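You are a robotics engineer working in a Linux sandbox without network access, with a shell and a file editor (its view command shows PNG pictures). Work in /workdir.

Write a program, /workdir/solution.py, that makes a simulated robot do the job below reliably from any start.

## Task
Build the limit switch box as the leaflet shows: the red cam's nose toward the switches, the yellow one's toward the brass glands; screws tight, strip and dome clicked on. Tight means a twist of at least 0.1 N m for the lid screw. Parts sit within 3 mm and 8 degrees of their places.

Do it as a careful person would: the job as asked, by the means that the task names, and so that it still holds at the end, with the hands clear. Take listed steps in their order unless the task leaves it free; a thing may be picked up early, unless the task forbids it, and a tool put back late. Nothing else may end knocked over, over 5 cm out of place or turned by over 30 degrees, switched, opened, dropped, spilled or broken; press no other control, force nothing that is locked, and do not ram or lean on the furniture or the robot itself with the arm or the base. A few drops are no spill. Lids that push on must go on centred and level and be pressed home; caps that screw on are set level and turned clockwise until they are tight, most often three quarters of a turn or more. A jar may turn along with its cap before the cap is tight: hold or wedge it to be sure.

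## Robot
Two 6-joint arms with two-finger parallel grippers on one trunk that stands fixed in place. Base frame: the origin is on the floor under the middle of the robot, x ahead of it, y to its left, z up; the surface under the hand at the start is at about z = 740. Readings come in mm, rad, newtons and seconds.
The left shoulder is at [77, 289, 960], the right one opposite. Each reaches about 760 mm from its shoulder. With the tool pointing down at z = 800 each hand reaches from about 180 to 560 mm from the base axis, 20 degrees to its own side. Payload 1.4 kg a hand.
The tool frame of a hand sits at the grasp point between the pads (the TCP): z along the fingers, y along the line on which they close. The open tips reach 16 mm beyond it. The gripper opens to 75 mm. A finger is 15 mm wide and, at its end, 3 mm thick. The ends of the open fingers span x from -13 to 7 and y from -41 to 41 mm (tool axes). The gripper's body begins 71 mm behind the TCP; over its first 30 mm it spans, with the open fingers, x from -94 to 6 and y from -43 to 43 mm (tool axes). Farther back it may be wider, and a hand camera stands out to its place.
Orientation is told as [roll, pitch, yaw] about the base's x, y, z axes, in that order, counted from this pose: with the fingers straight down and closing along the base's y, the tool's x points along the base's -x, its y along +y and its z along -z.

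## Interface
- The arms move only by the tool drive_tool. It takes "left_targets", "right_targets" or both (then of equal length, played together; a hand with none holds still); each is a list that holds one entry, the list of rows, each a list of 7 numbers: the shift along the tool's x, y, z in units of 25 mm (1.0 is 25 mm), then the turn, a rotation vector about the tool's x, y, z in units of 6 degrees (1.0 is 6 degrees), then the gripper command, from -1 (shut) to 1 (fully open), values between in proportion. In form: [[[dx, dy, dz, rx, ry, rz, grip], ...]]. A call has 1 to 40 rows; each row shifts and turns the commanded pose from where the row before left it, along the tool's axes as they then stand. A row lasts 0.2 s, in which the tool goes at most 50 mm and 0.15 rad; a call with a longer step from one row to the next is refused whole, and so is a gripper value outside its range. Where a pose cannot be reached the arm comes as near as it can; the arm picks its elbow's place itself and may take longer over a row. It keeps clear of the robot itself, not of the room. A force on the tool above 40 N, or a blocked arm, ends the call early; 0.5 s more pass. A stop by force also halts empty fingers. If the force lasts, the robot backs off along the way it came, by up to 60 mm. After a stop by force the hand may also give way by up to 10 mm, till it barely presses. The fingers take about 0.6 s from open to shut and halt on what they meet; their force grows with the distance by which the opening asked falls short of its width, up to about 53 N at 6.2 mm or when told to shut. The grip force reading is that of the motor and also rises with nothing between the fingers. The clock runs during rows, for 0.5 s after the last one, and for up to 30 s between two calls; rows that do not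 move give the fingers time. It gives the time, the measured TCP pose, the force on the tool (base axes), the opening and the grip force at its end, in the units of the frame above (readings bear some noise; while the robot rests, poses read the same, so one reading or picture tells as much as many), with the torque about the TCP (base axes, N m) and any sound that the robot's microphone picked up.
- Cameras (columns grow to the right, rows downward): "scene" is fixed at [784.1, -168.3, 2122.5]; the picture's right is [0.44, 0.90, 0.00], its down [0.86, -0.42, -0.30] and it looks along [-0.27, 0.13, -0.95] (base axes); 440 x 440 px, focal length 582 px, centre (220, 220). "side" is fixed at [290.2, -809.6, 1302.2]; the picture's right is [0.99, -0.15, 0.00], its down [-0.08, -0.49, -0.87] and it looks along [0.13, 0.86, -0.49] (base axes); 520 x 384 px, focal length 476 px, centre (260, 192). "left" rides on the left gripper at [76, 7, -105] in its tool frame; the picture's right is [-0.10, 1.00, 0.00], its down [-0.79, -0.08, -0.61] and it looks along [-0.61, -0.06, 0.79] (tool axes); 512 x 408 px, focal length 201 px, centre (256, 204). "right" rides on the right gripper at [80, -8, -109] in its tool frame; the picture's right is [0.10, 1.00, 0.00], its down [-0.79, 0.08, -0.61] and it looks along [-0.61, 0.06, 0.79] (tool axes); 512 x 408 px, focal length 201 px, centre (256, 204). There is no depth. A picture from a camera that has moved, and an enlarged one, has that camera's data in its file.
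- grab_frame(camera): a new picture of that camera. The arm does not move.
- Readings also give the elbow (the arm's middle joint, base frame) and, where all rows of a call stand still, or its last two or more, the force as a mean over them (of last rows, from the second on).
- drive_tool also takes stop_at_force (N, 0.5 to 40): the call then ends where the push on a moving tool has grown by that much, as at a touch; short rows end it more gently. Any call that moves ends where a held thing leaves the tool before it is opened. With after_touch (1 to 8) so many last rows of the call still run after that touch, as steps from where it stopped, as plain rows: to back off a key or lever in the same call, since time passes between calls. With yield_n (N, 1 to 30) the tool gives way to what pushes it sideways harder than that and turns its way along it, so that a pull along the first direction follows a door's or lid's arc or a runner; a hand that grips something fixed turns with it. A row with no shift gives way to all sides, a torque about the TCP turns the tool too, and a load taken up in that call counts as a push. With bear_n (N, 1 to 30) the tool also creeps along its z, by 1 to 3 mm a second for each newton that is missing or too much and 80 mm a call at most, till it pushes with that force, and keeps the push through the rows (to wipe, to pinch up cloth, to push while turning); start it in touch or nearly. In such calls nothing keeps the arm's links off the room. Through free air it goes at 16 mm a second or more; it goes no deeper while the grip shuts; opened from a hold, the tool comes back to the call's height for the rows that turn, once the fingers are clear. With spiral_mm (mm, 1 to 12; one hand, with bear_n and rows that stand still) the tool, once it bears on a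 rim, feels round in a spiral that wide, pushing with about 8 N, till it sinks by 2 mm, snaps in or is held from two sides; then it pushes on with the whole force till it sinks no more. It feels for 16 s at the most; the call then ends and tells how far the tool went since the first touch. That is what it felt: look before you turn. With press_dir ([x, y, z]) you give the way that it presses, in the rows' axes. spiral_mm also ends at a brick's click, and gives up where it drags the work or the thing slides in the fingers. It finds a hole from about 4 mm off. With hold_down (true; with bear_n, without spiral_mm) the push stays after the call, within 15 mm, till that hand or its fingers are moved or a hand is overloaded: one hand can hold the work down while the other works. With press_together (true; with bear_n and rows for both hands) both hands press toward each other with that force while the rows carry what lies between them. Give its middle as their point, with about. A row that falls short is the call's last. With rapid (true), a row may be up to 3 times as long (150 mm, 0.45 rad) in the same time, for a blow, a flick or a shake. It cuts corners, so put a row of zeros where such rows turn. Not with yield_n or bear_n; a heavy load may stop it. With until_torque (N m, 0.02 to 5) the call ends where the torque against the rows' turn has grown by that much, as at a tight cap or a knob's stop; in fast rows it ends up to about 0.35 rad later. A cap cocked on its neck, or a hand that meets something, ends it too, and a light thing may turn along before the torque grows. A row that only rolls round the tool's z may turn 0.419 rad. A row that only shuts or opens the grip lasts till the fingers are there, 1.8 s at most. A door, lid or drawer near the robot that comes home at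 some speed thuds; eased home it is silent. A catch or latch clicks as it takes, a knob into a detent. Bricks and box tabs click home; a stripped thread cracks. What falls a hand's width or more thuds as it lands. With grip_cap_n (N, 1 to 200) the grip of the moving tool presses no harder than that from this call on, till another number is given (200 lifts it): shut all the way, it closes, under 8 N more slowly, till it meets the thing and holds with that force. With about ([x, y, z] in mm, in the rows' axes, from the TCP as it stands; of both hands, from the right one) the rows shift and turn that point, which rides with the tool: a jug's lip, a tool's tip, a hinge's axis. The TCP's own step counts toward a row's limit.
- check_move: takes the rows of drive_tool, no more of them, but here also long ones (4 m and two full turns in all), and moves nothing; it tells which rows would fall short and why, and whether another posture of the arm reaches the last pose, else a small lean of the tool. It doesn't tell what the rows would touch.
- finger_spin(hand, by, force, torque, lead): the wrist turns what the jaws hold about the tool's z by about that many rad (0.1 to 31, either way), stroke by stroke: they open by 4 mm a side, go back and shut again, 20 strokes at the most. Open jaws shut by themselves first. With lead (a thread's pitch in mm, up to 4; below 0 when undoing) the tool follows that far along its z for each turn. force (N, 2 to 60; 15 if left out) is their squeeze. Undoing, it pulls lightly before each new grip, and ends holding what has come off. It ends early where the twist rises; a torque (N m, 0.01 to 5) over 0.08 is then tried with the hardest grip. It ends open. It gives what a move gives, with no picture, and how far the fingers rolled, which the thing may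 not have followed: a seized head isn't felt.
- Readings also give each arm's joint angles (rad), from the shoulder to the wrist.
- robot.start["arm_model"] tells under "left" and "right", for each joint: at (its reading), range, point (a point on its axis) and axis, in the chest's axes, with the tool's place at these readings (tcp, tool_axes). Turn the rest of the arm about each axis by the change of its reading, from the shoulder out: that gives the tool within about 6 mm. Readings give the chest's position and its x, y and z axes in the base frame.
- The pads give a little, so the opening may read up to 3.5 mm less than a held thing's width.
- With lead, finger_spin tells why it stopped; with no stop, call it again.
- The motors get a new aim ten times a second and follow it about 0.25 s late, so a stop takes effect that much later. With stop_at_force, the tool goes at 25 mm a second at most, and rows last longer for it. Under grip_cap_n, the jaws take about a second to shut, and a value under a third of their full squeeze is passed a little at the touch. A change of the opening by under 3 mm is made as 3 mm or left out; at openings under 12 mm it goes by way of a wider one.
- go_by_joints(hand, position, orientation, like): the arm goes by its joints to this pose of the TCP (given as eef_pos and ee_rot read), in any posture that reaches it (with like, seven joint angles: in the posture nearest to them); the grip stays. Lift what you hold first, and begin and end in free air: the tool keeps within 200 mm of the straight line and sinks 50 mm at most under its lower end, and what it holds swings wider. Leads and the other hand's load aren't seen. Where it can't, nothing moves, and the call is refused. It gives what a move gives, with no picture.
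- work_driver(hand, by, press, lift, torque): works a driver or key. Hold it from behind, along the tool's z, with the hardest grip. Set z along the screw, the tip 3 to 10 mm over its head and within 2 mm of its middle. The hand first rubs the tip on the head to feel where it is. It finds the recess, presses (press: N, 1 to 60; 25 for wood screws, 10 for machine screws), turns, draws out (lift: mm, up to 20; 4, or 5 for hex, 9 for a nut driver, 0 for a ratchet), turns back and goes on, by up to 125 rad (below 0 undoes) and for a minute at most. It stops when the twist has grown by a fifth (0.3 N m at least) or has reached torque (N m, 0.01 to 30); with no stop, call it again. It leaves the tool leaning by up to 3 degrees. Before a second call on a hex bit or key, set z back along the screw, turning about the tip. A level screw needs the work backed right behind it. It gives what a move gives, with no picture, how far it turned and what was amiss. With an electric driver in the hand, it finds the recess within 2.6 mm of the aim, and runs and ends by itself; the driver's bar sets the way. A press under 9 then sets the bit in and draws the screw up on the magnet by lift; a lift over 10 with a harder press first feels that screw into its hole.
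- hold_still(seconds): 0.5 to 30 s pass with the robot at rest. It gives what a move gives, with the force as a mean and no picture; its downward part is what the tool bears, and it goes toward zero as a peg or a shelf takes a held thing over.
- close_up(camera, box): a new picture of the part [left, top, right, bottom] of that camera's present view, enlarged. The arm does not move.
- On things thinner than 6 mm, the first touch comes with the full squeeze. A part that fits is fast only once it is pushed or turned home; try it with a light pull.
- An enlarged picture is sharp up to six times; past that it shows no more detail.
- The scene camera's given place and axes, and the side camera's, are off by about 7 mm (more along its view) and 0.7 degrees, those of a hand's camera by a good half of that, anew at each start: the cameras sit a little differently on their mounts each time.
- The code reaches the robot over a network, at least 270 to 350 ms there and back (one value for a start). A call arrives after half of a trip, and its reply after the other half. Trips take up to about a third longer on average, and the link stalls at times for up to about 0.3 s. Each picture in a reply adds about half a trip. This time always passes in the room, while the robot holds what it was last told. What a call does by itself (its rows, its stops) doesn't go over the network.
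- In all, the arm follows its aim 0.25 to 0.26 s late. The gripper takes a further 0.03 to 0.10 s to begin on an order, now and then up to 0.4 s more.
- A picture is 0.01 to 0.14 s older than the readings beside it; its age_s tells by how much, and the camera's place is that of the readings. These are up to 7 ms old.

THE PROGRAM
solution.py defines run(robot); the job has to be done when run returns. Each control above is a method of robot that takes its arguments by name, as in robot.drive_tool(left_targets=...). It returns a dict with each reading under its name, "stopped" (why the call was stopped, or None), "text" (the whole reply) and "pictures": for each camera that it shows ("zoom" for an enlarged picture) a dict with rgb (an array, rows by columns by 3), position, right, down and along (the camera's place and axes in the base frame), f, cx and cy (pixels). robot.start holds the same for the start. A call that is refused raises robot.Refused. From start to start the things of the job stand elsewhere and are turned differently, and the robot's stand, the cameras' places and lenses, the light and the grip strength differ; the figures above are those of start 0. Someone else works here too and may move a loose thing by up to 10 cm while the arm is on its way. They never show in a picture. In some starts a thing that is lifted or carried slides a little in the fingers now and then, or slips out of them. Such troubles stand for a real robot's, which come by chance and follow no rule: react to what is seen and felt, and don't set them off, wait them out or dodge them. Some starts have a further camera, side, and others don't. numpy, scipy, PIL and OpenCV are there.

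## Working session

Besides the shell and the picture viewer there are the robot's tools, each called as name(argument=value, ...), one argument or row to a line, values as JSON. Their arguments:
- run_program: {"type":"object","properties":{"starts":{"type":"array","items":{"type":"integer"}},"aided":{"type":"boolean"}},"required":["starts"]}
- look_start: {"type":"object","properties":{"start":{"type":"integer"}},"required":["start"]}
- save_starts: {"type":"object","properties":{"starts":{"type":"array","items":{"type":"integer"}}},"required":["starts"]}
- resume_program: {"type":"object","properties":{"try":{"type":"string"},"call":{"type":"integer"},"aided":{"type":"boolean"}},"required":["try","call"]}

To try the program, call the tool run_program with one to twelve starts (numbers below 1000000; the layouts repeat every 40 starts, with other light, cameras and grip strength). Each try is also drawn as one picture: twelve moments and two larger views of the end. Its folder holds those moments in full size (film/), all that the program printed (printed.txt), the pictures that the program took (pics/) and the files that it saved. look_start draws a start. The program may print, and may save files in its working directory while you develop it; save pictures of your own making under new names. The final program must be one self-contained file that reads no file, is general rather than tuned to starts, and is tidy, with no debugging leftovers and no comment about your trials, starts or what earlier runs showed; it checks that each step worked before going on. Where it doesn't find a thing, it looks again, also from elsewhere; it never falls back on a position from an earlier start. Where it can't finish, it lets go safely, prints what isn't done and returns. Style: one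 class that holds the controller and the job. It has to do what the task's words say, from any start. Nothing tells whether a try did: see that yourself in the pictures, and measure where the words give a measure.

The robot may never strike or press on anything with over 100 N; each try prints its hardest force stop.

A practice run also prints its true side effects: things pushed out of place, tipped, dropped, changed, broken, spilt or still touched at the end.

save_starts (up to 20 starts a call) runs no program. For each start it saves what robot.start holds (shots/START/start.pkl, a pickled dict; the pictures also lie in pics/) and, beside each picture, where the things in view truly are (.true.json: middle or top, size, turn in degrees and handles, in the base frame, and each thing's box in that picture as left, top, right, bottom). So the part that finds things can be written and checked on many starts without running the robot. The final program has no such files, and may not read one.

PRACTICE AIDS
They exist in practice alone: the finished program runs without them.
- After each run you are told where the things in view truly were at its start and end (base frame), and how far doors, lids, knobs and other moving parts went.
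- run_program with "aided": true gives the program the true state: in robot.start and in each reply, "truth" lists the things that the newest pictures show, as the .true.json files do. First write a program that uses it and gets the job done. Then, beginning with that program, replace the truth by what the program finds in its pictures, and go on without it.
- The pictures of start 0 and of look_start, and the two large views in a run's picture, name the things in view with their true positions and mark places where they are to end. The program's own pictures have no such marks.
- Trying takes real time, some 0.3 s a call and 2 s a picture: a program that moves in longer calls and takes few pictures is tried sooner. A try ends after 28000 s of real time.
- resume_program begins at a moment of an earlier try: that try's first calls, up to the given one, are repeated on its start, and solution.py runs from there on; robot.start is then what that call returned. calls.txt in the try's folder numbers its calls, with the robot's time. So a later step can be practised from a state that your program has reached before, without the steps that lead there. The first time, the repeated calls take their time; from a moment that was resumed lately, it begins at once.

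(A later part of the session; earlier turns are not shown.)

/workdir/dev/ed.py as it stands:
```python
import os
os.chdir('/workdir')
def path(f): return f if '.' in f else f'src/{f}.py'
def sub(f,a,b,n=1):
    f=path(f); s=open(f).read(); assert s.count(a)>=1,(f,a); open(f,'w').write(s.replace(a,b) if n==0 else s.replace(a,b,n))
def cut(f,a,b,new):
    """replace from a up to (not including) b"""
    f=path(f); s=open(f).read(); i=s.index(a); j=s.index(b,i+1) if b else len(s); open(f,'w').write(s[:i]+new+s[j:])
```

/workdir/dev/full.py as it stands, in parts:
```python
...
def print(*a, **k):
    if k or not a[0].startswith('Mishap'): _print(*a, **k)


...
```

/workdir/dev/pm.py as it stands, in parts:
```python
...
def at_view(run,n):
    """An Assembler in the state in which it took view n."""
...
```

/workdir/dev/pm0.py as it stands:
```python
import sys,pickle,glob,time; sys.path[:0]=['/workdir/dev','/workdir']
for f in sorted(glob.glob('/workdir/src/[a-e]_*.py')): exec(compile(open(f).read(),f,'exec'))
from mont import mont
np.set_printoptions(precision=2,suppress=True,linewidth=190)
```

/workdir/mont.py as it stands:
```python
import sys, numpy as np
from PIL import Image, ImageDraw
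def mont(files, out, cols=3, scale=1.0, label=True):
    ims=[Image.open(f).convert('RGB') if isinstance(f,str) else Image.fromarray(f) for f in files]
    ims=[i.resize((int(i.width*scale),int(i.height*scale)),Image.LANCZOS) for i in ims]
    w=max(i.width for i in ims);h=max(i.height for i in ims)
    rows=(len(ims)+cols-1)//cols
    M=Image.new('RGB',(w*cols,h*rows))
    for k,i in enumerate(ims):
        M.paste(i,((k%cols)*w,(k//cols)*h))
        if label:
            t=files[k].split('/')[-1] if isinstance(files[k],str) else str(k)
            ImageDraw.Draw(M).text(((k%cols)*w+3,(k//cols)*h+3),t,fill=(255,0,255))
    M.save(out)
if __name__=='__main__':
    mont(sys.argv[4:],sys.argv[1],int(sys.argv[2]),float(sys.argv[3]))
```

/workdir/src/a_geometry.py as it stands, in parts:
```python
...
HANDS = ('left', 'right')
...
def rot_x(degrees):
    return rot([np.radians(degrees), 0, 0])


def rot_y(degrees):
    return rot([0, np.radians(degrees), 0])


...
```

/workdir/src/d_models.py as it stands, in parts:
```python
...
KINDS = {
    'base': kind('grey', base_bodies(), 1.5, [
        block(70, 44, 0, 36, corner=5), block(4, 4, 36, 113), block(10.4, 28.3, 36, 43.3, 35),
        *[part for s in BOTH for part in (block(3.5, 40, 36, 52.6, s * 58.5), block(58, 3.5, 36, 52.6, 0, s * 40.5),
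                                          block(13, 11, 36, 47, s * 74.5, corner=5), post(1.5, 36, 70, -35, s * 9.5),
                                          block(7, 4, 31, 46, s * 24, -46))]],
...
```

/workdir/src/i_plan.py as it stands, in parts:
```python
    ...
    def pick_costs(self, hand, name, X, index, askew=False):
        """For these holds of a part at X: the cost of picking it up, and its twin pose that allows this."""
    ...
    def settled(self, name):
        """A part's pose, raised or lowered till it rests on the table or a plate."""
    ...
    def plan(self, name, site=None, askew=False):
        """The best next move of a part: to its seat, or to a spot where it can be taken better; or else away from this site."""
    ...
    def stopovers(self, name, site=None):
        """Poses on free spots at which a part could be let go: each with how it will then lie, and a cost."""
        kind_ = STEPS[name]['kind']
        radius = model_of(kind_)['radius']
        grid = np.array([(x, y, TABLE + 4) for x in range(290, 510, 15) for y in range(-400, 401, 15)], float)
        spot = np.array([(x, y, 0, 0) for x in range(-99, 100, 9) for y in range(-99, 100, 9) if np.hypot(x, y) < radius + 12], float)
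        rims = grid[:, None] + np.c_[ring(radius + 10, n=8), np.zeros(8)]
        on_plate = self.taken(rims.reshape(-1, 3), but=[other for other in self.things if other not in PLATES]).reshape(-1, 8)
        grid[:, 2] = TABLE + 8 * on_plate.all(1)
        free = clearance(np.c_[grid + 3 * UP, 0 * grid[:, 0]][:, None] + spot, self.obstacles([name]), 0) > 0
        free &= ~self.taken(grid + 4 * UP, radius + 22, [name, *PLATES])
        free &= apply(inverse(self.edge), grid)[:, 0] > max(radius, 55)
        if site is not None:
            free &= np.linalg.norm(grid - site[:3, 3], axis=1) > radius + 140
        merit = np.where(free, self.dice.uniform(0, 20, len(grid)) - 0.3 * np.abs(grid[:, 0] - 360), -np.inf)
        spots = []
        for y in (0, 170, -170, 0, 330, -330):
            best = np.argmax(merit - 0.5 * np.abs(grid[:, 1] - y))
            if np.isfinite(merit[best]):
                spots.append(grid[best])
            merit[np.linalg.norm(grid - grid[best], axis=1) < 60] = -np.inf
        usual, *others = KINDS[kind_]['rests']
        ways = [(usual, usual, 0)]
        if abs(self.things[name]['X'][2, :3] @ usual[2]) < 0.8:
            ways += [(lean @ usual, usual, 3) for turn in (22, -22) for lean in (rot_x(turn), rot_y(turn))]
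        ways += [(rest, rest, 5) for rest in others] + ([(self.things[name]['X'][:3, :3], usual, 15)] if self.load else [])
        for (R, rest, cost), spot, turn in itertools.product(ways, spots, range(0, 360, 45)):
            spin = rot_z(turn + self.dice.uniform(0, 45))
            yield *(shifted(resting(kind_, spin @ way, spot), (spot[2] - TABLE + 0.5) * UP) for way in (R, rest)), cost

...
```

```bash
cd /workdir/dev; export OMP_NUM_THREADS=1 OPENBLAS_NUM_THREADS=1; ls ../runs/043_start103/views | awk -F. '$1>=150 && $1<=162 || $1>=342 && $1<=360' | tr '\n' ' '; cat t_v.py; cat pm.py | head -60; python3 t_v.py 043_start103 158 160 348 350
```

```text
0150.pkl 0152.pkl 0155.pkl 0157.pkl 0160.pkl 0162.pkl 0342.pkl 0345.pkl 0346.pkl 0348.pkl 0350.pkl 0353.pkl 0354.pkl 0356.pkl 0358.pkl from pm import *
import os
import sys
ims=[]; args=sys.argv[1:]; count=sum('start' not in a for a in args); s=float(os.environ.get('S',0.9 if count>4 else 1.1))
for n in args:
    if 'start' in n: run=n; continue
    v=loadview(run,abs(int(n)))
    if int(n)>0:
        names=[k for k,t in v['things'].items() if np.linalg.norm(t['X'][:3,3]-v['point'])<v['radius']+30 and 'plate' not in k and not ('seat' in v['things'].get('lid',{}) and k in list(STEPS)[:6])]
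        ims.append(draw([model_of(v['things'][k]['kind']) for k in names],[v['things'][k]['X'] for k in names],v,s))
    else: ims.append(cv2.resize(v['rgb'],None,fx=s,fy=s,interpolation=cv2.INTER_CUBIC))
mont(ims,'/tmp/v.png',3 if len(ims)>4 or len(ims)==3 else 2,1)
# parametric model fitting (offline)
from pm0 import *
import pickle
from mont import mont
def camof(p): return pose(np.array([p['right'],p['down'],p['along']]).T,p['position'])
def ortho(X):
    u,s,v=np.linalg.svd(X[:3,:3]); return pose(u@v,X[:3,3])
def draw(model,X,v,s=2,crop=None):
    im=cv2.resize(v['rgb'],None,fx=s,fy=s,interpolation=cv2.INTER_CUBIC)
    for m,x in (zip(model,X) if isinstance(model,list) else [(model,X)]):
        i=visible_edges(m,x,v,100000)[0]
        for u in project(v,apply(x,m['point'][i])):
            cv2.circle(im,(int(((u[0]+.5)*s-.5)*16),int(((u[1]+.5)*s-.5)*16)),12,(255,0,255) ,-1,cv2.LINE_AA,4)
    return im
def refine(build,P,free,spacing,items,widths=(1.5,1,.7,.5,.35,.25,.2,.15),prior=1.0,verbose=True):
    """items: list of [X, [views]] ; each with its own free pose"""
    P=dict(P); P0=dict(P); n=len(free)
    for w in widths:
        M=shape(build(P),spacing); D=[]
        for k in free:
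            Q=dict(P); Q[k]+=0.01; D.append((shape(build(Q),spacing,M['layout'])['point']-M['point'])/0.01)
        D=np.array(D)
        for rep in range(2):
            A=np.eye(n)*prior; b=prior*np.array([P0[k]-P[k] for k in free]); back=[]
            M=shape(build(P),spacing,M['layout'])
            for it in items:
                X=it[0]; H=np.zeros((6+n,6+n)); g=np.zeros(6+n)
                for v in it[1]:
                    m=match_edges(M,X,v,2.5*w,3000)
                    if not m: continue
                    pts=apply(X,M['point'][m['index']]); e,t,sl,q=edge_errors(m,pts,w)
                    J=np.c_[sl,cross(pts-X[:3,3],sl),np.einsum('kij,ij->ik',D[:,m['index']],sl@X[:3,:3])]
                    H+=(J.T*t)@J; g+=(J.T*t)@e
                if len(it)>2: H[:6,:6]+=it[2][1]; g[:6]+=it[2][1]@gap(X,it[2][0])
                Hi=np.linalg.inv(H[:6,:6]+np.diag([1,1,1,300,300,300])*.02/w**2)
                A+=H[6:,6:]-H[6:,:6]@Hi@H[:6,6:]; b+=g[6:]-H[6:,:6]@Hi@g[:6]; back.append((Hi,H[:6,6:],g[:6]))
            d=np.linalg.solve(A,b)
            for k,x in zip(free,d): P[k]+=x
            for it,(Hi,B,g) in zip(items,back): it[0]=nudged(it[0],Hi@(g-B@d))
    if verbose: print({k:round(float(v),2) for k,v in P.items()})
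    return P
def section(items,curve,ur,vr,ts,M=None,s=12,name=''):
    """edge evidence in the (u,v) section; curve(u,v,t)->xyz in the object's frame"""
    u=np.arange(ur[0]*s,ur[1]*s)/s; v=np.arange(vr[1]*s,vr[0]*s,-1)/s
    U,V=np.meshgrid(u[::2],v[::2]); acc=np.zeros(U.shape); cnt=np.zeros(U.shape)+1e-3
    for it in items:
        X=it[0]
        for w in it[1]:
            g=cv2.GaussianBlur(w['image'].mean(2),(0,0),.6); gx=cv2.Sobel(g,cv2.CV_32F,1,0)/8; gy=cv2.Sobel(g,cv2.CV_32F,0,1)/8
            tot=0; n=0
            for t in ts:
                p=project(w,apply(X,np.stack(curve(U,V,t+0*U),-1))); q=project(w,apply(X,np.stack(curve(U,V,t+.01+0*U),-1)))
                d=unit(q-p); m=p.astype(np.float32); ok=in_frame(w,p,2)
                tot=tot+ok*(cv2.remap(gx,m,None,1)*-d[...,1]+cv2.remap(gy,m,None,1)*d[...,0]); n=n+ok
            a=np.abs(tot)/np.maximum(n,1); acc+=a/(a+.03)*(n>0); cnt+=n>0
    a=acc/cnt; a=(a-a.min())/(a.max()-a.min()); im=cv2.resize((a**1.5*255).astype(np.uint8),(len(u),len(v)),interpolation=cv2.INTER_CUBIC); im=np.dstack([im]*3); o=im.copy()
    for g in range(int(np.ceil(ur[0]/2))*2,int(ur[1]),2):
        c=int((g-ur[0])*s); cv2.line(o,(c,0),(c,len(v)),(0,120,255),1)
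        if g%4==0:
            for z in(im,o): cv2.putText(z,str(g),(c+1,len(v)-3),0,.35,(255,255,0))Traceback (most recent call last):
  File "/workdir/dev/t_v.py", line 7, in <module>
    v=loadview(run,abs(int(n)))
  File "/workdir/dev/pm.py", line 73, in loadview
    k=pickle.load(open(f'/workdir/runs/{run}/views/{n:04d}.pkl','rb')); rgb=cv2.imdecode(k.pop('jpg'),1)
                  ~~~~^^^^^^^^^^^^^^^^^^^^^^^^^^^^^^^^^^^^^^^^^^^^^^^
FileNotFoundError: [Errno 2] No such file or directory: '/workdir/runs/043_start103/views/0158.pkl'
```

```bash
cd /workdir; cat src/e_space.py
```

```text
# ---------------------------------------------------------------- keeping clear
# An obstacle is a pose and its blocks. What moves is a set of balls: rows of centre and radius.

WIDE = 75.0     # the gripper's full opening
FAR = 40.0      # clearances are told up to this
MARGIN = 20.0   # the clearance kept on longer moves
HOVER = 72.0    # how far above a part on the table such a move ends
REGRIP = 4.0    # the cost of putting a part down to take it anew
BATCH = 600     # the most poses that are checked at once
PAD_POINTS = [(0, 6), (0, 4), (0, 2), (3, 4), (3.5, 2.5), (-3, 4)]     # across the pad, and from its end
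PARKED = np.array([1.1, 0.1, 1.45, 1.4, 0, 0])
ANYTHING = np.array([block(400, 900, 700, 1020, x=830), block(400, 900, 700, 880, x=500)])
LOW_THINGS = np.array([block(400, 900, 700, 788, x=500), *[block(200, 200, 700, 870, 890, s * 640) for s in BOTH]])
TRUNK = np.array([block(125, 440, 785, 855, x=38), post(50, 855, 1700, x=-35),
                  *[post(55, 855, 1010, 60, s * 289) for s in BOTH]])
GUARD = 7.0     # how far the robot's own guard keeps an arm from the rest of the robot
GUARDED = TRUNK + GUARD * np.array([0, 0, 0, 0, 0, 1, 1])


def distance(blocks, points):
    """Signed distance from each point to the nearest of the blocks."""
    def beyond(a, b):
        return np.hypot(np.maximum(a, 0), np.maximum(b, 0)) + np.minimum(np.maximum(a, b), 0)

    d = np.abs(points[..., None, :] - blocks[:, :3]) - blocks[:, 3:6]
    return beyond(beyond(d[..., 0], d[..., 1]) - blocks[:, 6], d[..., 2]).min(-1)


def bounds(blocks):
    half = blocks[:, 3:6] + blocks[:, 6:] * [1, 1, 0]
    return (blocks[:, :3] - half).min(0), (blocks[:, :3] + half).max(0)


def clearance(balls, obstacles, floor=TABLE):
    """For each set of balls, the least gap to the floor and the obstacles."""
    centres, radii = balls[..., :3], balls[..., 3]
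    room = np.minimum((centres[..., 2] - radii).min(1) - floor, FAR)
    low_end, high_end = centres - radii[..., None] - FAR, centres + radii[..., None] + FAR
    for X, blocks in obstacles:
        low, high = bounds(blocks)
        middle, half = apply(X, (low + high) / 2), np.abs(X[:3, :3]) @ (high - low) / 2
        sets, which = np.nonzero(low_end[..., 2] < middle[2] + half[2])
        near = ((low_end[sets, which] < middle + half) & (high_end[sets, which] > middle - half)).all(1)
        sets, which = sets[near], which[near]
        np.minimum.at(room, sets, distance(blocks, apply(inverse(X), centres[sets, which])) - radii[sets, which])
    return room


def between(balls, others):
    """For each set of balls, the least gap to the other balls."""
    a, b = balls[..., :, None, :].astype(np.float32), others[..., None, :, :].astype(np.float32)
    apart = np.sqrt(sum((a[..., k] - b[..., k]) ** 2 for k in range(3)))
    return (apart - a[..., 3] - b[..., 3]).min((-1, -2))


def carried(X, balls):
    """Balls that ride on each of the poses X."""
    centres = balls[:, :3] @ np.swapaxes(X[..., :3, :3], -1, -2) + X[..., None, :3, 3]
    return np.concatenate([centres, np.broadcast_to(balls[:, 3:], centres.shape[:-1] + (1,))], -1)


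def filling(blocks):
    """Balls that roughly fill the blocks."""
    balls = []
    for row in blocks:
        half = row[3:6] + row[6] * np.array([1, 1, 0])
        radius = np.clip(half.min(), 4, 16)
        steps = [np.linspace(-h, h, int(np.ceil(h / radius)) + 1) for h in np.maximum(half - radius, 0)]
        centres = np.stack(np.meshgrid(*steps), -1).reshape(-1, 3) + row[:3]
        balls.append(np.c_[centres, np.full(len(centres), radius)])
    return np.vstack(balls)


GRIPPER = np.array([*[(x, y, -82, 17) for x in (-80, -56, -32, -8) for y in (-30, 0, 30)],
                    (-87, 0, -100, 28), (20, 0, -122, 18), (50, 0, -120, 18), (85, 0, -115, 32),
                    *[(-44, 0, z, 38) for z in (-110, -140, -170)]], float)


@functools.lru_cache(64)
def hand_balls(opening):
    """The hand in the tool's frame; the last ones are the gripper's body and the camera."""
    balls = []
    for z, back, inner, outer, count in [(14.8, -7.8, 0, 2.4, 4), (11, -11, 0, 3.2, 5), (6, -16, 0.4, 4.2, 5),
                                         (0, -22, 1, 5.4, 6), (-8, -32, 1.6, 7.4, 7), (-18, -44, 1, 12, 5),
                                         (-30, -60, 1, 18, 5), (-45, -94, 2, 25, 5), (-60, -94, 0, 26, 5)]:
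        radius = (outer - inner) / 2
        balls += [(x, s * (opening + outer + inner) / 2, z, radius)
                  for x in np.linspace(back + radius, 6.5 - radius, count) for s in BOTH]
    return np.vstack([balls, GRIPPER])


def rough_hand(opening):
    """The hand in fewer and larger balls."""
    finger = [(-3, 7, 11), (-12, -12, 19), (-16, -44, 25), (-48, -42, 23), (-78, -56, 22)]
    return np.vstack([[(x, s * (opening / 2 + radius / 4), z, radius) for x, z, radius in finger for s in BOTH], GRIPPER])


def straddles(name, tools, widths):
    """Which of the tool's poses in a part's frame leave the fingers clear of it, a little wider than these widths."""
    fits = np.zeros(len(tools), bool)
    for width in set(widths):
        for these in np.array_split(np.flatnonzero(widths == width), (widths == width).sum() // BATCH + 1):
            balls = carried(tools[these], hand_balls(width + 3))
            fits[these] = clearance(balls, [(np.eye(4), KINDS[name]['blocks'])], -np.inf) > 0.2
    return fits


@functools.cache
def holds(name, askew=False):
    """The ways to hold a kind of part: the tool's poses in the part's frame, the part's width there, and a cost.

    Askew holds are not square to its faces. They will do to fetch it out of a tight spot.
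    """
    if askew:
        dice, count = np.random.default_rng(0), 40000 // len(KINDS[name]['twins'])
        index, skews = dice.integers(len(holds(name)[0]), size=count), dice.uniform(-0.45, 0.45, (3, count))
        skews *= dice.uniform(0.3, 1, count)
        tools, widths, costs = (column[index] for column in holds(name))
        turns = axis_turns(0, skews[0]) @ axis_turns(1, skews[1]) @ axis_turns(2, skews[2])
        tools, widths = tools @ pose(turns, 12 * UP) @ pose(at=-12 * UP), np.round(widths)
        costs = costs + 30 * (skews[0] ** 2 + skews[2] ** 2)
        for _ in range(4):
            widths += 3 * ~straddles(name, tools, widths)
    else:
        ways = []
        for centre, line, width, cost in KINDS[name]['grips']:
            across = unit(cross(line, UP if abs(line[2]) < 0.9 else np.array([1.0, 0, 0])))
            for side, turn, (aside, depth) in itertools.product(BOTH, range(0, 360, 15), PAD_POINTS):
                along = rot(line * np.radians(turn)) @ across
                R = np.c_[cross(side * line, along), side * line, along]
                ways.append((pose(R, centre - R @ [aside, 0, 16 - depth]), width,
                             cost + 0.07 * (6 - depth) ** 2 + 0.02 * aside ** 2))
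        tools, widths, costs = (np.array(column) for column in zip(*ways))
    fits = straddles(name, tools, widths)
    return tools[fits], widths[fits], costs[fits]


def driver_hold(tilt):
    """The tool's pose on the driver's sides, tilted from its axis so that the camera is on the side of the tip."""
    R = rot_y(tilt) @ rot_x(180)
    return pose(R, np.interp(tilt, [30, 40, 50, 55], [150, 144, 132, 129]) * UP - 8 * R[:, 2])


def leaning(G):
    """By how many degrees a screw at G in the tool's frame points away from the camera's side."""
    return np.degrees(np.arctan2(G[..., 0, 2], -G[..., 2, 2]))


def leant(G, lean):
    """A screw's pose G, swung about its head to this lean."""
    head = pose(at=apply(G, HEAD * UP))
    return head @ pose(axis_turns(1, np.radians(leaning(G) - lean))) @ inverse(head) @ G


def upward(tools):
    """Straight up from each tool, but slanting away from the robot's shelf where that is near."""
    return unit(UP + np.clip((230 - tools[..., :1, 3]) / 70, 0, 0.8) * [1, 0, 0])


def way_out(tools):
    """The way that is nearest to upward for each tool, with the fingers moving in their own plane."""
    up, line = upward(tools), tools[..., :3, 1]
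    return unit(up - (up * line).sum(-1, keepdims=True) * line)


def drawn_back(tool, by, name):
    """The tool drawn back from a thing: upward, but endwise from the driver, which stands higher than the fingers."""
    return shifted(tool, by * (-1.4 * tool[:3, 2] if name == 'driver' else way_out(tool)))


def link_balls(arm, q):
    """Tool poses for the true joint angles q, and balls round wrist, forearm and upper arm."""
    X, chain = forward(arm, q)
    shoulder, elbow, pitch, wrist = np.moveaxis(chain, -2, 0)
    motor = (axis_turns(2, q[..., 0]) @ axis_turns(1, q[..., 1:4].sum(-1) - np.pi))[..., :, 0]
    forearm = (axis_turns(2, q[..., 0]) @ axis_turns(1, q[..., 1:3].sum(-1)))[..., :, 2] * arm['fore'] * np.cos(arm['bend'])
    centres = [wrist + 70 * motor, wrist + 35 * motor] + [pitch - t * forearm for t in (0, 0.25, 0.5, 0.75, 1)]
    centres += [shoulder + t * (elbow - shoulder) for t in (1, 0.75, 0.5)]
    radii = np.broadcast_to(np.array([45, 45, 50, 44, 55, 62, 62, 66, 45, 45])[:, None], q.shape[:-1] + (10, 1))
    return X, np.concatenate([np.stack(centres, -2), radii], -1)


def shortest_way(nodes, length, is_free):
    """The shortest chain of free straight steps from the first node to the second, or None."""
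    cost, checked = length(nodes[:, None] - nodes) + 20, set()
    for _ in range(150):
        before = dijkstra(cost, indices=0, return_predecessors=True)[1]
        if before[1] < 0:
            break
        way = [1]
        while way[-1]:
            way.append(before[way[-1]])
        for a, b in zip(way, way[1:]):
            if (a, b) not in checked and not is_free(nodes[a], nodes[b]):
                cost[a, b] = cost[b, a] = np.inf
                break
            checked.add((a, b))
        else:
            return nodes[way[::-1]]
    return None
```

```bash
cd /workdir/dev; export OMP_NUM_THREADS=1 OPENBLAS_NUM_THREADS=1; python3 t_v.py 043_start103 157 160 348 350 -356 -358; sed -n 60,100p pm.py; grep -n "cam" ../src/d_models.py; grep -n "stand" ../src/d_models.py
```

```text
            for z in(im,o): cv2.putText(z,str(g),(c+1,len(v)-3),0,.35,(255,255,0))
    for g in range(int(np.ceil(vr[0]/2))*2,int(vr[1]),2):
        r=int((vr[1]-g)*s); cv2.line(o,(0,r),(len(u),r),(0,120,255),1)
        if g%4==0:
            for z in(im,o): cv2.putText(z,str(g),(0,r-1),0,.35,(255,255,0))
    im=cv2.addWeighted(im,.75,o,.25,0); cv2.putText(im,name,(40,12),0,.45,(0,255,0)); return im
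def loaditems():
    D=pickle.load(open('/workdir/dev/kin.pkl','rb')); items=[]; cache={}
    for x in D:
        if x['run'] not in cache: cache={x['run']:pickle.load(open(f"/workdir/runs/{x['run']}/shots.pkl",'rb'))[0]}
        p=cache[x['run']][x['n']]; v=make_view(p,x['C']); v['x']=x; items.append([x['X'],[v]])
    return items
def loadview(run,n):
    k=pickle.load(open(f'/workdir/runs/{run}/views/{n:04d}.pkl','rb')); rgb=cv2.imdecode(k.pop('jpg'),1)
    return dict(k,rgb=rgb,image=np.log(rgb.astype(np.float32)+12),blurred={})
def allviews(run,tag=None):
    out=[]
    for f in sorted(glob.glob(f'/workdir/runs/{run}/views/*.pkl')):
        if tag is None or pickle.load(open(f,'rb'))['tag']==tag: out.append(loadview(run,int(f[-8:-4])))
    return out
def state(run,label): return pickle.load(open(f'/workdir/runs/{run}/state_{label}.pkl','rb'))[0]
def at_view(run,n):
    """An Assembler in the state in which it took view n."""
    from fake import Assembler, Fake, Rot
    v=loadview(run,n); f=Fake(int(run.split('start')[1])%40); a=Assembler(f); a.__dict__.update(v['state'])
    for h in HANDS:
        X=v['read'] if h==v['hand'] else forward(a.arms[h],a.aim[h])[0]
        f.now[h+'_eef_pos']=X[:3,3]; f.now[h+'_ee_rot']=Rot.from_matrix(X[:3,:3]@DOWN).as_euler('xyz'); f.now[h+'_grip_width']=a.load['width'] if a.held(h) else a.opening[h]
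    f.now.update(text='',stopped=None); a.now=f.now
    return a,v
np.set_printoptions(precision=2,suppress=True,linewidth=180)
def nearest(a,h,q,opening=20,n=3):
    own=hand_balls(opening); b=a.arm_balls(h,q,own)[0]; out=[]
    for name,X,bl in [('trunk',np.eye(4),TRUNK)]+[(k,t['X'],KINDS[t['kind']]['blocks']) for k,t in a.things.items()]:
        d=distance(bl,apply(inverse(X),b[:,:3]))-b[:,3]; out.append((round(float(d.min()),1),name,int(d.argmin()-len(own)+len(GRIPPER))))
    return sorted(out)[:n]
44:def cam_bodies(colour):
118:def cam_grips():
178:    **{f'{colour} cam': kind(colour, cam_bodies(colour), 0.6, [post(11.5, 0, 16), block(9, 6, 0, 16, 8.2, corner=4)],
179:                             [UPRIGHT, rot_x(90) @ rot_z(-24)], grips=cam_grips(), likes=[rot_x(180)])
4:# Each thing stands upright on z = 0 in its own frame. The base's frame has the shaft on its z axis,
94:def stand_bodies():
150:STOOD, IN_STAND = 'driver in its stand', pose(at=6 * UP)
163:    'stand': kind('plate', stand_bodies(), 1.5, [block(35, 53, 0, 70)], twins=spins(2), least=0.6),
164:    STOOD: kind('orange', [placed(body, IN_STAND) for body in driver_bodies()] + stand_bodies(), 2.5,
```

View /tmp/v.png

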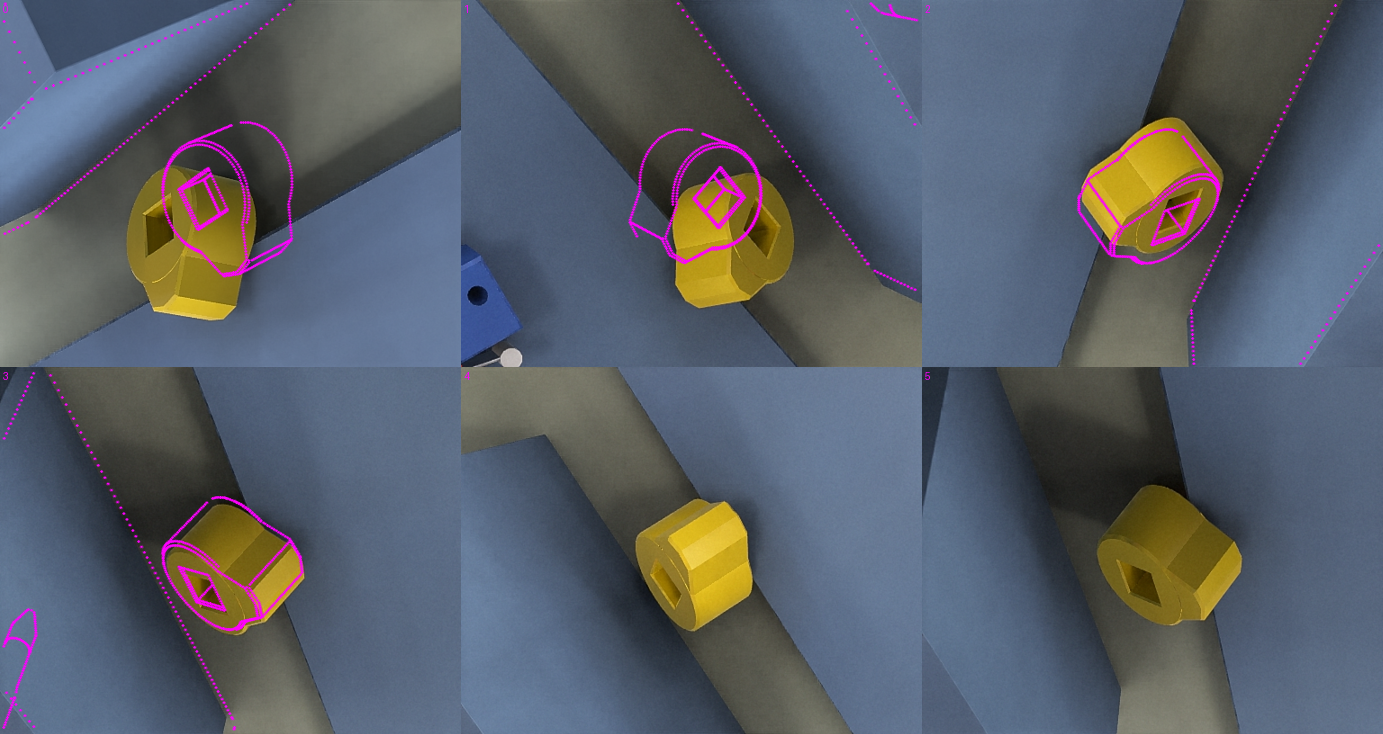

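```bash
cd /workdir/dev; export OMP_NUM_THREADS=1 OPENBLAS_NUM_THREADS=1; sed -n 92,214p ../src/d_models.py; cat > t_a.py <<'E'
from pm import *
import time
for n in (345,353,361,369):
    try: a,v=at_view('043_start103',n)
    except Exception as e: print(n,e); continue
    name='yellow cam'; X=a.settled(name)
    print(n, X.round(2), a.things[name]['X'][:3,3], a.things['stand']['X'].round(2))
    for askew in (False,True):
        for h in HANDS:
            t=time.time(); c=a.pick_costs(h,name,X,slice(None),askew)[0]; print(askew,h,len(c),np.isfinite(c).sum(),c.min(),time.time()-t)
E
python3 t_a.py
```

```text
def stand_bodies():
    return [prism(rect(35, 52.7), 0, 70, colour='plate'), mark(ring(5.5), 70, weight=3.0)]


def plate_bodies(half_x, half_y):
    return [prism(rect(half_x, half_y, corner=5), 0, 8, colour='plate'),
            *[mark(ring(3.7, a * (half_x - 7), b * (half_y - 7), 12), 9.5, weight=2.0) for a in BOTH for b in BOTH]]


def finger_bodies(opening):
    """The two fingers in the tool's frame."""
    levels = [(-72, 5.1, 4.8, 21.9, -43.3), (-33.4, 5.9, 1.8, 7.4, -10.2), (-7.6, 6.5, 0, 2.4, 15), (-6.6, 5.5, 0, 2, 16)]
    return [loft(*[(rect((front - back) / 2, (outer - inner) / 2, (front + back) / 2, s * (opening + outer + inner) / 2), z)
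                   for back, front, inner, outer, z in levels]) for s in BOTH]


UPRIGHT = np.eye(3)


def grip(centre, width, headings=(90,), rise=0, cost=0.0):
    """Ways to pinch a part: the point between the pads, the line on which they close, its width there, and a cost."""
    return [(np.array(centre, float), rot_z(turn) @ rot_y(-rise) @ [1, 0, 0], width, cost) for turn in headings]


def cam_grips():
    grips = grip((2, 0, 8), 16, [0], 90, 1)
    for turn, z in itertools.product((90, 76, -76, 63, -63, 24, -24, 0), (8, 12, 4)):
        line = rot_z(turn)[:, 0]
        nose = max((CAM_RIM @ line[:2]).max() - 11.5, 0)
        grips += grip(line * nose / 2 + z * UP, round(23 + nose), [turn], cost=0.15 * nose + 0.05 * abs(z - 8))
    return grips


def spins(count):
    return [pose(rot_z(360 * k / count)) for k in range(count)]


def kind(colour, bodies, spacing, blocks, rests=(UPRIGHT,), twins=spins(1), grips=(), squeeze=30, weight=0.0,
         likes=(), least=0.7):
    """What is known of a kind of thing.

    rests are the ways it may lie, the usual one first; twins are the poses in which it is the same as
    it is; squeeze is the force to hold it with. likes are the turns after which it looks much the same;
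    least is the quality that a fit must have to be believed.
    """
    return dict(colour=colour, bodies=bodies, spacing=spacing, blocks=np.array(blocks, float), rests=rests,
                twins=np.array(twins), grips=list(grips), squeeze=squeeze, weight=weight,
                likes=[UPRIGHT, *likes], least=least)


def flips(height, twins):
    return twins + [twin @ pose(rot_x(180), height * UP) for twin in twins]


ALL_ROUND = range(0, 180, 15)
PLATES = ('rib plate', 'tube plate')
STOOD, IN_STAND = 'driver in its stand', pose(at=6 * UP)
RIBS, TUBES = (-40, 15, 70), (35, 75)
KINDS = {
    'base': kind('grey', base_bodies(), 1.5, [
        block(70, 44, 0, 36, corner=5), block(4, 4, 36, 113), block(10.4, 28.3, 36, 43.3, 35),
        *[part for s in BOTH for part in (block(3.5, 40, 36, 52.6, s * 58.5), block(58, 3.5, 36, 52.6, 0, s * 40.5),
                                          block(13, 11, 36, 47, s * 74.5, corner=5), post(1.5, 36, 70, -35, s * 9.5),
                                          block(7, 4, 31, 46, s * 24, -46))]],
        grips=grip((0, 0, 98), 8, [0, 90]), squeeze=200, weight=11.7, least=0.6),
    'leaflet': kind('white', [prism(rect(153, 209, 153), -3, 0, colour='white', at=pose(rot_y(-59), 1.5 * UP))], 5,
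                    [block(104 - 0.3 * z, 214, 0, z + 20, 96 + 0.3 * z) for z in range(0, 260, 20)]),
    'driver': kind('orange', driver_bodies(), 0.8, [block(21, 21, 112, 220, corner=6), block(31, 14.5, 86, 112, corner=14),
                                                    post(3.3, 0, 86)], twins=spins(2), squeeze=200, weight=3.3, least=0.65),
    'stand': kind('plate', stand_bodies(), 1.5, [block(35, 53, 0, 70)], twins=spins(2), least=0.6),
    STOOD: kind('orange', [placed(body, IN_STAND) for body in driver_bodies()] + stand_bodies(), 2.5,
                [block(37, 55, 0, 72), block(31, 26, 0, 232, corner=12)], twins=spins(2), least=0.6),
    'rib plate': kind('plate', plate_bodies(82.5, 107) + [prism(rect(13, 5, -50, y), 8, 14, weight=3.0) for y in RIBS], 2.5,
                      [block(82.5, 107, 0, 8, corner=5), *[block(13, 5, 8, 14, -50, y) for y in RIBS]]),
    'tube plate': kind('plate', plate_bodies(110, 106) + [body for y in TUBES for body in (
        turned((6.5, 8), (6.5, 25), x=-70, y=y, n=16, weight=4.0), mark(ring(3.3, -70, y, 12), 25, weight=6.0))], 2.5,
                       [block(110, 106, 0, 8, corner=5), *[post(7, 8, 26, -70, y) for y in TUBES]]),
    'lid': kind('black', lid_bodies(), 1.5,
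                [block(62.2, 44.2, 0, 43, corner=12.6), block(87.6, 11, 0, 5.2, corner=5), post(27.5, 43, 53), post(21.8, 53, 57)],
                twins=spins(2), grips=grip((0, 0, 48.5), 55, ALL_ROUND), squeeze=200, weight=3.2),
    'drum': kind('yellow', drum_bodies(), 0.8, [post(19, 0, 24)], [UPRIGHT, rot_x(180), rot_x(90), rot_y(90)], spins(2),
                 grip((0, 0, 13), 38, ALL_ROUND)),
    'dome': kind('glass', dome_bodies(), 0.8, [post(24.5, 0, 30)], [UPRIGHT, rot_x(90)], spins(24),
                 grip((0, 0, 15), 49), squeeze=20, likes=[rot_z(k) @ rot_x(18) for k in (0, 120, 240)], least=0.65),
    **{f'{colour} cam': kind(colour, cam_bodies(colour), 0.6, [post(11.5, 0, 16), block(9, 6, 0, 16, 8.2, corner=4)],
                             [UPRIGHT, rot_x(90) @ rot_z(-24)], grips=cam_grips(), likes=[rot_x(180)])
       for colour in ('red', 'yellow')},
    'strip': kind('green', strip_bodies(), 0.6, [block(7, 24, 0, 16)], [UPRIGHT, rot_y(90), rot_x(180)], spins(2),
                  [way for y in (0, 16, -16) for way in grip((0, y, 12), 14, [0], cost=abs(y) / 4)]
                  + grip((0, 0, 12), 48) + grip((0, 0, 8), 48) + grip((0, 0, 8), 16, [0], 90, 1),
                  likes=[rot_y(turn) for turn in (90, 180, 270)]),
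    'switch': kind('blue', switch_bodies(), 0.5, [block(8, 14, 0, 10, 2), block(14, 11.5, 2.5, 7.5, 3.3)],
                   [UPRIGHT, rot_x(180), rot_x(90), rot_x(-90)],
                   grips=grip((1, 0, 5), 28) + grip((1, 0, 7.5), 28, cost=0.5) + grip((5, 0, 5.5), 28, cost=0.5)
                   + grip((-2, 0, 5.5), 28, cost=0.5) + grip((2, 0, 5), 10, [0], 90, 1)),
    'spacer': kind('white', spacer_bodies(), 0.5, [block(6, 14, 0, 6)], [UPRIGHT, rot_y(90), rot_x(90)], flips(6, spins(2)),
                   [way for z in (3.7, 2.3) for way in grip((0, 0, z), 28) + grip((0, 0, z), 12, [0], cost=1)]),
    'screw': kind('grey', screw_bodies(), 0.35, [post(2.9, 0, 15), post(5.5, 15, 19)], [rot_y(78), rot_x(180)], spins(24),
                  grip((0, 0, 16.5), 11) + grip((0, 0, 8), 5.8, cost=1) + grip((0, 0, 9.5), 19, [0], 90, 2),
                  squeeze=200, least=0.65),
}


@functools.cache
def model_of(name):
    model = shape(KINDS[name]['bodies'], KINDS[name]['spacing'])
    middle = (model['point'].min(0) + model['point'].max(0)) / 2
    radius, spacing = np.linalg.norm(model['point'] - middle, axis=1).max(), KINDS[name]['spacing']
    return dict(model, middle=middle, radius=radius, spacing=spacing, fine=max(0.2, 0.25 * spacing))


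@functools.cache
def fingers_at(opening):
    return shape(finger_bodies(opening), 0.7)


@functools.lru_cache(2)
def box_model(parts):
    """The base with these parts on it, each told by its kind and the 16 numbers of its seat."""
    bodies = [placed(body, np.reshape(seat, (4, 4))) for name, *seat in parts for body in KINDS[name]['bodies']]
    return shape(KINDS['base']['bodies'] + bodies, 1.2)
345 [[ -0.85   0.13   0.51 514.48]
 [ -0.12  -0.99   0.05 299.78]
 [  0.51  -0.02   0.86 746.12]
 [  0.     0.     0.     1.  ]] [514.48 299.78 745.62] [[  0.99  -0.11  -0.   577.  ]
 [  0.11   0.99   0.   317.16]
 [  0.    -0.     1.   737.89]
 [  0.     0.     0.     1.  ]]
False left 7200 33 0.9666553629566669 0.45127010345458984
False right 7200 0 inf 0.010232925415039062
True left 39997 208 1.732365179701067 4.991679430007935
True right 39997 0 inf 0.03730201721191406
353 [[ -0.85   0.14   0.51 514.34]
 [ -0.14  -0.99   0.05 302.13]
 [  0.51  -0.02   0.86 746.16]
 [  0.     0.     0.     1.  ]] [514.34 302.13 744.91] [[  0.99  -0.11  -0.   577.  ]
 [  0.11   0.99   0.   317.16]
 [  0.    -0.     1.   737.89]
 [  0.     0.     0.     1.  ]]
False left 7200 31 0.9136684841847079 0.11248159408569336
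False right 7200 0 inf 0.008559703826904297
True left 39997 215 1.2727339832681086 0.6130142211914062
True right 39997 0 inf 0.03751015663146973
361 [[ -0.85   0.14   0.51 513.64]
 [ -0.13  -0.99   0.05 303.49]
 [  0.51  -0.02   0.86 745.99]
 [  0.     0.     0.     1.  ]] [513.64 303.49 744.99] [[  0.99  -0.11  -0.   577.  ]
 [  0.11   0.99   0.   317.16]
 [  0.    -0.     1.   737.89]
 [  0.     0.     0.     1.  ]]
False left 7200 29 0.8694160596760718 0.11825037002563477
False right 7200 0 inf 0.00846719741821289
True left 39997 225 1.2861392436291 0.6276371479034424
True right 39997 0 inf 0.03651881217956543
369 [[ -0.85   0.14   0.51 514.47]
 [ -0.13  -0.99   0.05 303.73]
 [  0.51  -0.02   0.86 746.09]
 [  0.     0.     0.     1.  ]] [514.47 303.73 745.09] [[  0.99  -0.11  -0.   577.  ]
 [  0.11   0.99   0.   317.16]
 [  0.    -0.     1.   737.89]
 [  0.     0.     0.     1.  ]]
False left 7200 31 0.8912454451646845 0.11379265785217285
False right 7200 0 inf 0.00850677490234375
True left 39997 216 1.4653855978441719 0.6188390254974365
True right 39997 0 inf 0.03716254234313965
```

```bash
cd /workdir/dev; export OMP_NUM_THREADS=1 OPENBLAS_NUM_THREADS=1; cat > e_tmp.py <<'E'
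from ed import *
sub('i_plan','''        usual, *others = KINDS[kind_]['rests']
        ways = [(usual, usual, 0)]
        if abs(self.things[name]['X'][2, :3] @ usual[2]) < 0.8:
            ways += [(lean @ usual, usual, 3) for turn in (22, -22) for lean in (rot_x(turn), rot_y(turn))]
        ways += [(rest, rest, 5) for rest in others] + ([(self.things[name]['X'][:3, :3], usual, 15)] if self.load else [])
''','''        (usual, *others), as_it_is = KINDS[kind_]['rests'], self.things[name]['X'][:3, :3]
        ways, upright = [(usual, usual, 0)], abs(as_it_is[2] @ usual[2])
        if upright < 0.985:
            ways += [(lean @ usual, usual, 3) for turn in (22, -22) for lean in (rot_x(turn), rot_y(turn))]
        ways += [(rest, rest, 5) for rest in others] + [(as_it_is, usual if upright > 0.8 else as_it_is, 15)]
''')
E
python3 e_tmp.py; cat > t_a.py <<'E'
from pm import *
import time
for n in (345,353,361,369):
    a,v=at_view('043_start103',n)
    name='yellow cam'; t=time.time(); p=a.plan(name); print(n,p['cost'],p['hand'],p['askew'],p['width'],'put' in p,p.get('put',np.eye(4))[:3,2:].T.ravel(),(p.get('put',np.eye(4))@p['tool'])[:3,2], time.time()-t)
E
python3 t_a.py; cat lg.sh; awk '/STATE upper_switch/,/STATE red_cam/' ../runs/043_start102/log.txt | grep -v -E " (box|load|watch) " | cut -c1-200;  awk '/STATE upper_switch/,/STATE red_cam/' ../runs/043_start97/log.txt | grep -v -E " (box|load|watch) " | cut -c1-200
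```

```text
345 10.374185839606483 left False 23 True [  0.04  -0.37   0.93 379.96 320.35 752.58] [ 0.32 -0.74 -0.59] 2.054929256439209
353 9.92787162060253 left False 23 True [  0.33  -0.17   0.93 379.68 335.16 752.58] [ 0.71 -0.36 -0.6 ] 1.3987596035003662
361 9.811517048041518 left False 23 True [  0.15  -0.34   0.93 394.86 335.32 752.58] [ 0.32 -0.73 -0.6 ] 1.4600002765655518
369 9.999105033866787 left False 23 True [  0.37  -0.04   0.93 379.65 335.03 752.58] [ 0.79 -0.08 -0.6 ] 1.4099452495574951
#!/bin/bash
# lg.sh run [pattern to drop]
grep -v "${2:- load \| box }" /workdir/runs/$1/log.txt | sed 's/ cpu[0-9]*//; s/  */ /g' | cut -c1-${W:-150}
[305 577s cpu49] STATE upper_switch
[305 577s cpu52] PLAN red cam left 3.08 False 23 15.0
   [307] drive_tool {'grip_cap_n': 30} None 
[314 599s cpu52] grip red cam 21.8 23 26.4 [ 0.22 -1.29  0.99]
[316 603s cpu52] sag [ 31.99   1.24 -10.49   0.21   0.38   0.11] [0.5, 0.0, -0.1]
[320 607s cpu52] OFFSET [  2.39   0.56 105.76  -0.08   0.44  -0.79] [-4.1, 1.2, -0.3]
[323 612s cpu53] OFFSET [ 2.87  0.16 81.68 -0.12  0.27 -0.02] [1.0, -1.0, 0.3]
[326 616s cpu53] OFFSET [ 0.43 -1.22 77.4   0.04  0.3  -0.07] [-0.8, 0.0, 0.8]
[329 620s cpu53] OFFSET [-1.52  1.07 78.45  0.39 -0.08  0.08] [-1.4, -0.6, -0.3]
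[332 624s cpu53] OFFSET [-0.53  0.09 76.03 -0.37 -0.1   0.51] [-1.3, 0.8, -0.2]
[336 633s cpu54] OFFSET [-0.5  -0.48 66.47 -0.15  0.21  0.05] [-0.7, 0.4, -0.9]
[339 638s cpu54] OFFSET [-0.13  0.16 49.84  0.6   0.15 -0.13] [-0.7, 0.7, 0.4]
[342 642s cpu54] OFFSET [-0.48  0.17 33.48  0.15  0.15 -0.09] [-0.7, 0.0, -0.5]
[345 646s cpu54] OFFSET [-0.43  0.24 18.22  0.24  0.37  0.05] [1.1, -1.8, 0.0]
[348 651s cpu54] OFFSET [-0.42  0.24  4.09  0.24  0.33 -0.24] [2.7, -2.5, -0.1]
[351 654s cpu55] OFFSET [ 0.12 -0.24  3.45  0.15  0.15 -0.16] [-0.9, 1.1, 1.3]
[356 663s cpu55] OFFSET [ 0.27  0.18  3.35  0.04 -0.21  0.05] [-3.5, 2.1, 2.3]
[361 673s cpu55] OFFSET [ 0.34  0.04  3.47  0.12 -0.33  0.08] [-1.1, 0.4, 3.1]
[366 683s cpu55] OFFSET [ 0.    0.44  3.99  0.36 -0.15  0.07] [-2.3, 0.4, 1.4]
[367 686s cpu55] MISHAP the red cam did not go down
[384 732s cpu56] miss [1.48 0.41 1.29 0.16 0.03 0.14] [ 0.25  0.74  1.76  0.86 -0.14  0.49] [-0.    0.   -0.01  0.01  0.    0.  ] [-0.3, 0.6, 0.0]
[385 734s cpu56] lower 5 5.79 [-1.4, -0.1, -0.3]
[386 736s cpu56] lower 2 2.98 [-0.1, -0.3, -0.7]
[387 738s cpu56] lower -1 0.08 [-0.4, 0.1, -0.4]
[388 740s cpu56] lower -4 -2.82 [0.2, -0.5, -1.0]
[389 742s cpu56] lower -7 -3.03 [-0.5, 0.2, 0.3]
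[397 755s cpu57] inspect red cam 1.15 [366.02 334.72 746.71] 41.34 0.73
[397 755s cpu58] PLAN red cam left 0.82 False 23 0.0
   [399] drive_tool {'grip_cap_n': 30} None 
[407 779s cpu59] grip red cam 22.1 23 28.8 [-0.06 -0.85 -0.21]
[409 783s cpu59] sag [-1.13  0.11 -2.19  0.03  0.41 -0.  ] [0.1, -0.1, -0.1]
[413 787s cpu59] OFFSET [  2.43   0.4  109.23  -0.41   0.85   0.38] [-3.4, 3.3, -0.9]
[417 795s cpu59] OFFSET [ 0.85  0.58 83.17 -0.15  0.05 -0.11] [-1.4, 0.5, -0.2]
[420 799s cpu59] OFFSET [ 0.28 -0.1  75.78  0.03  0.14  0.06] [-0.8, 1.1, 0.1]
[424 808s cpu60] OFFSET [ 0.23 -0.34 66.4  -0.11 -0.33 -0.22] [-1.6, 1.9, -0.9]
[427 813s cpu60] OFFSET [-0.11 -0.16 51.06  0.35 -0.19 -0.  ] [-1.3, -0.1, 0.2]
[430 817s cpu60] OFFSET [-0.03  0.28 35.55  0.25 -0.42 -0.36] [-0.3, 0.4, -1.0]
[433 821s cpu60] OFFSET [-0.01  0.36 20.54  0.19 -0.22 -0.25] [-0.9, 1.0, 0.3]
[436 825s cpu61] OFFSET [-0.16  0.31  4.39  0.17 -0.28 -0.27] [-0.4, -1.1, 0.1]
[439 828s cpu61] OFFSET [-0.26  0.33  0.11  0.32 -0.16 -0.25] [1.6, -1.8, 1.0]
[444 835s cpu61] CONFIRM red cam 1.08 [ 0.28 -0.11  0.31  0.36  0.09 -0.5 ]
[444 835s cpu61] STATE red_cam
[305 659s cpu101] STATE upper_switch
[305 659s cpu103] PLAN red cam left 1.26 False 23 15.0
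   [307] drive_tool {'grip_cap_n': 30} None 
[314 681s cpu103] grip red cam 21.6 23 30.4 [ 0.18  0.14 -0.24]
[316 684s cpu103] sag [-0.6   0.08 -0.78 -0.07  0.16  0.07] [0.4, 0.6, -0.6]
[321 695s cpu104] OFFSET [ -0.88   0.2  104.1   -0.45   0.7    0.37] [-1.6, 3.0, -0.3]
[324 700s cpu104] OFFSET [-2.01  0.27 83.03  0.09  0.08  0.13] [0.9, -0.8, -0.1]
[327 704s cpu104] OFFSET [-1.07 -0.01 77.52 -0.04 -0.19 -0.29] [-0.2, 0.0, -0.7]
[330 708s cpu104] OFFSET [-0.88  0.43 76.76  0.11 -0.03 -0.06] [-0.1, 0.9, -0.3]
[333 713s cpu105] OFFSET [-0.13  0.44 75.49 -0.01  0.02 -0.06] [-1.5, 2.0, 0.2]
[337 721s cpu105] OFFSET [-0.15  0.42 66.3   0.02  0.52 -0.12] [0.9, -0.9, 0.6]
[340 726s cpu105] OFFSET [-0.04  0.1  51.74 -0.11  0.01  0.25] [-0.7, 0.9, -0.7]
[343 730s cpu105] OFFSET [-0.2  -0.01 36.86 -0.17  0.19  0.21] [-1.8, 3.6, 0.0]
[346 735s cpu106] OFFSET [ 0.09 -0.3  23.52 -0.09  0.01  0.33] [-0.5, 4.4, -0.1]
[349 738s cpu106] OFFSET [ 0.07 -0.4   9.77 -0.33  0.24 -0.68] [0.7, -0.3, 0.1]
[352 742s cpu106] OFFSET [ 0.39  0.03  7.05 -0.19 -0.39 -0.05] [-0.9, 2.3, 1.8]
[355 744s cpu106] OFFSET [ 0.37  0.06  6.96 -0.2  -0.36 -0.04] [-2.4, 2.8, 2.2]
[360 755s cpu107] OFFSET [ 0.42 -0.35  6.88 -0.42  0.02 -0.1 ] [0.4, -1.7, 2.7]
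[365 765s cpu107] OFFSET [ 0.39  0.13  6.99 -0.37  0.06 -0.24] [-1.6, 2.2, 2.5]
[370 776s cpu107] OFFSET [ 0.42 -0.03  6.73 -0.37 -0.19  0.26] [-1.3, 1.1, 3.1]
[371 779s cpu107] MISHAP the red cam did not go down
[388 829s cpu108] lower 5 5.64 [-0.4, 0.0, 0.3]
[389 831s cpu108] lower 2 2.74 [0.4, -0.4, 0.3]
[390 832s cpu108] lower -1 -0.09 [-0.3, 0.9, -0.9]
[391 834s cpu108] lower -4 -2.33 [-1.0, 0.1, 0.7]
[392 836s cpu108] lower -7 -5.05 [-1.3, 0.6, 1.4]
[393 838s cpu108] lower -10 -5.04 [0.1, 0.1, 3.2]
[401 852s cpu108] inspect red cam 1.1 [364.91 336.88 744.66] -98.42 0.54
[401 852s cpu109] PLAN red cam left 1.75 False 23 30.0
   [403] drive_tool {'grip_cap_n': 30} None 
[410 871s cpu110] grip red cam 21.7 23 30.9 [ 0.18 -0.73  0.34]
[412 875s cpu110] sag [-1.25  0.74 -1.82  0.07  0.15 -0.03] [-1.1, -0.9, 0.0]
[416 880s cpu110] OFFSET [ -4.86  -2.26 108.07  -0.46  -0.29  -0.17] [-2.9, 4.9, -1.0]
[420 888s cpu110] OFFSET [-1.26 -0.61 83.98 -0.03  0.23 -0.06] [-0.1, -0.1, 0.1]
[423 892s cpu111] OFFSET [-0.59  0.25 77.93  0.   -0.1  -0.  ] [-0.6, 0.6, 0.8]
[427 900s cpu111] OFFSET [-0.18  0.28 64.19  0.1   0.09  0.18] [-1.4, 4.9, -0.5]
[430 906s cpu111] OFFSET [-0.26  0.18 48.42 -0.21  0.33  0.16] [0.8, -0.6, 0.1]
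[433 910s cpu112] OFFSET [ 0.28  0.33 32.07 -0.11 -0.12  0.26] [-1.0, 1.0, 0.3]
[436 914s cpu112] OFFSET [-0.1   0.03 16.28 -0.29 -0.04  0.17] [-0.7, 0.1, -0.7]
[439 918s cpu112] OFFSET [-0.17  0.23 -0.19 -0.32 -0.22  0.13] [0.1, 1.0, 0.9]
[444 925s cpu112] CONFIRM red cam 1.17 [-0.15  0.25  0.17  0.07 -0.39 -0.11]
[444 925s cpu112] STATE red_cam
```

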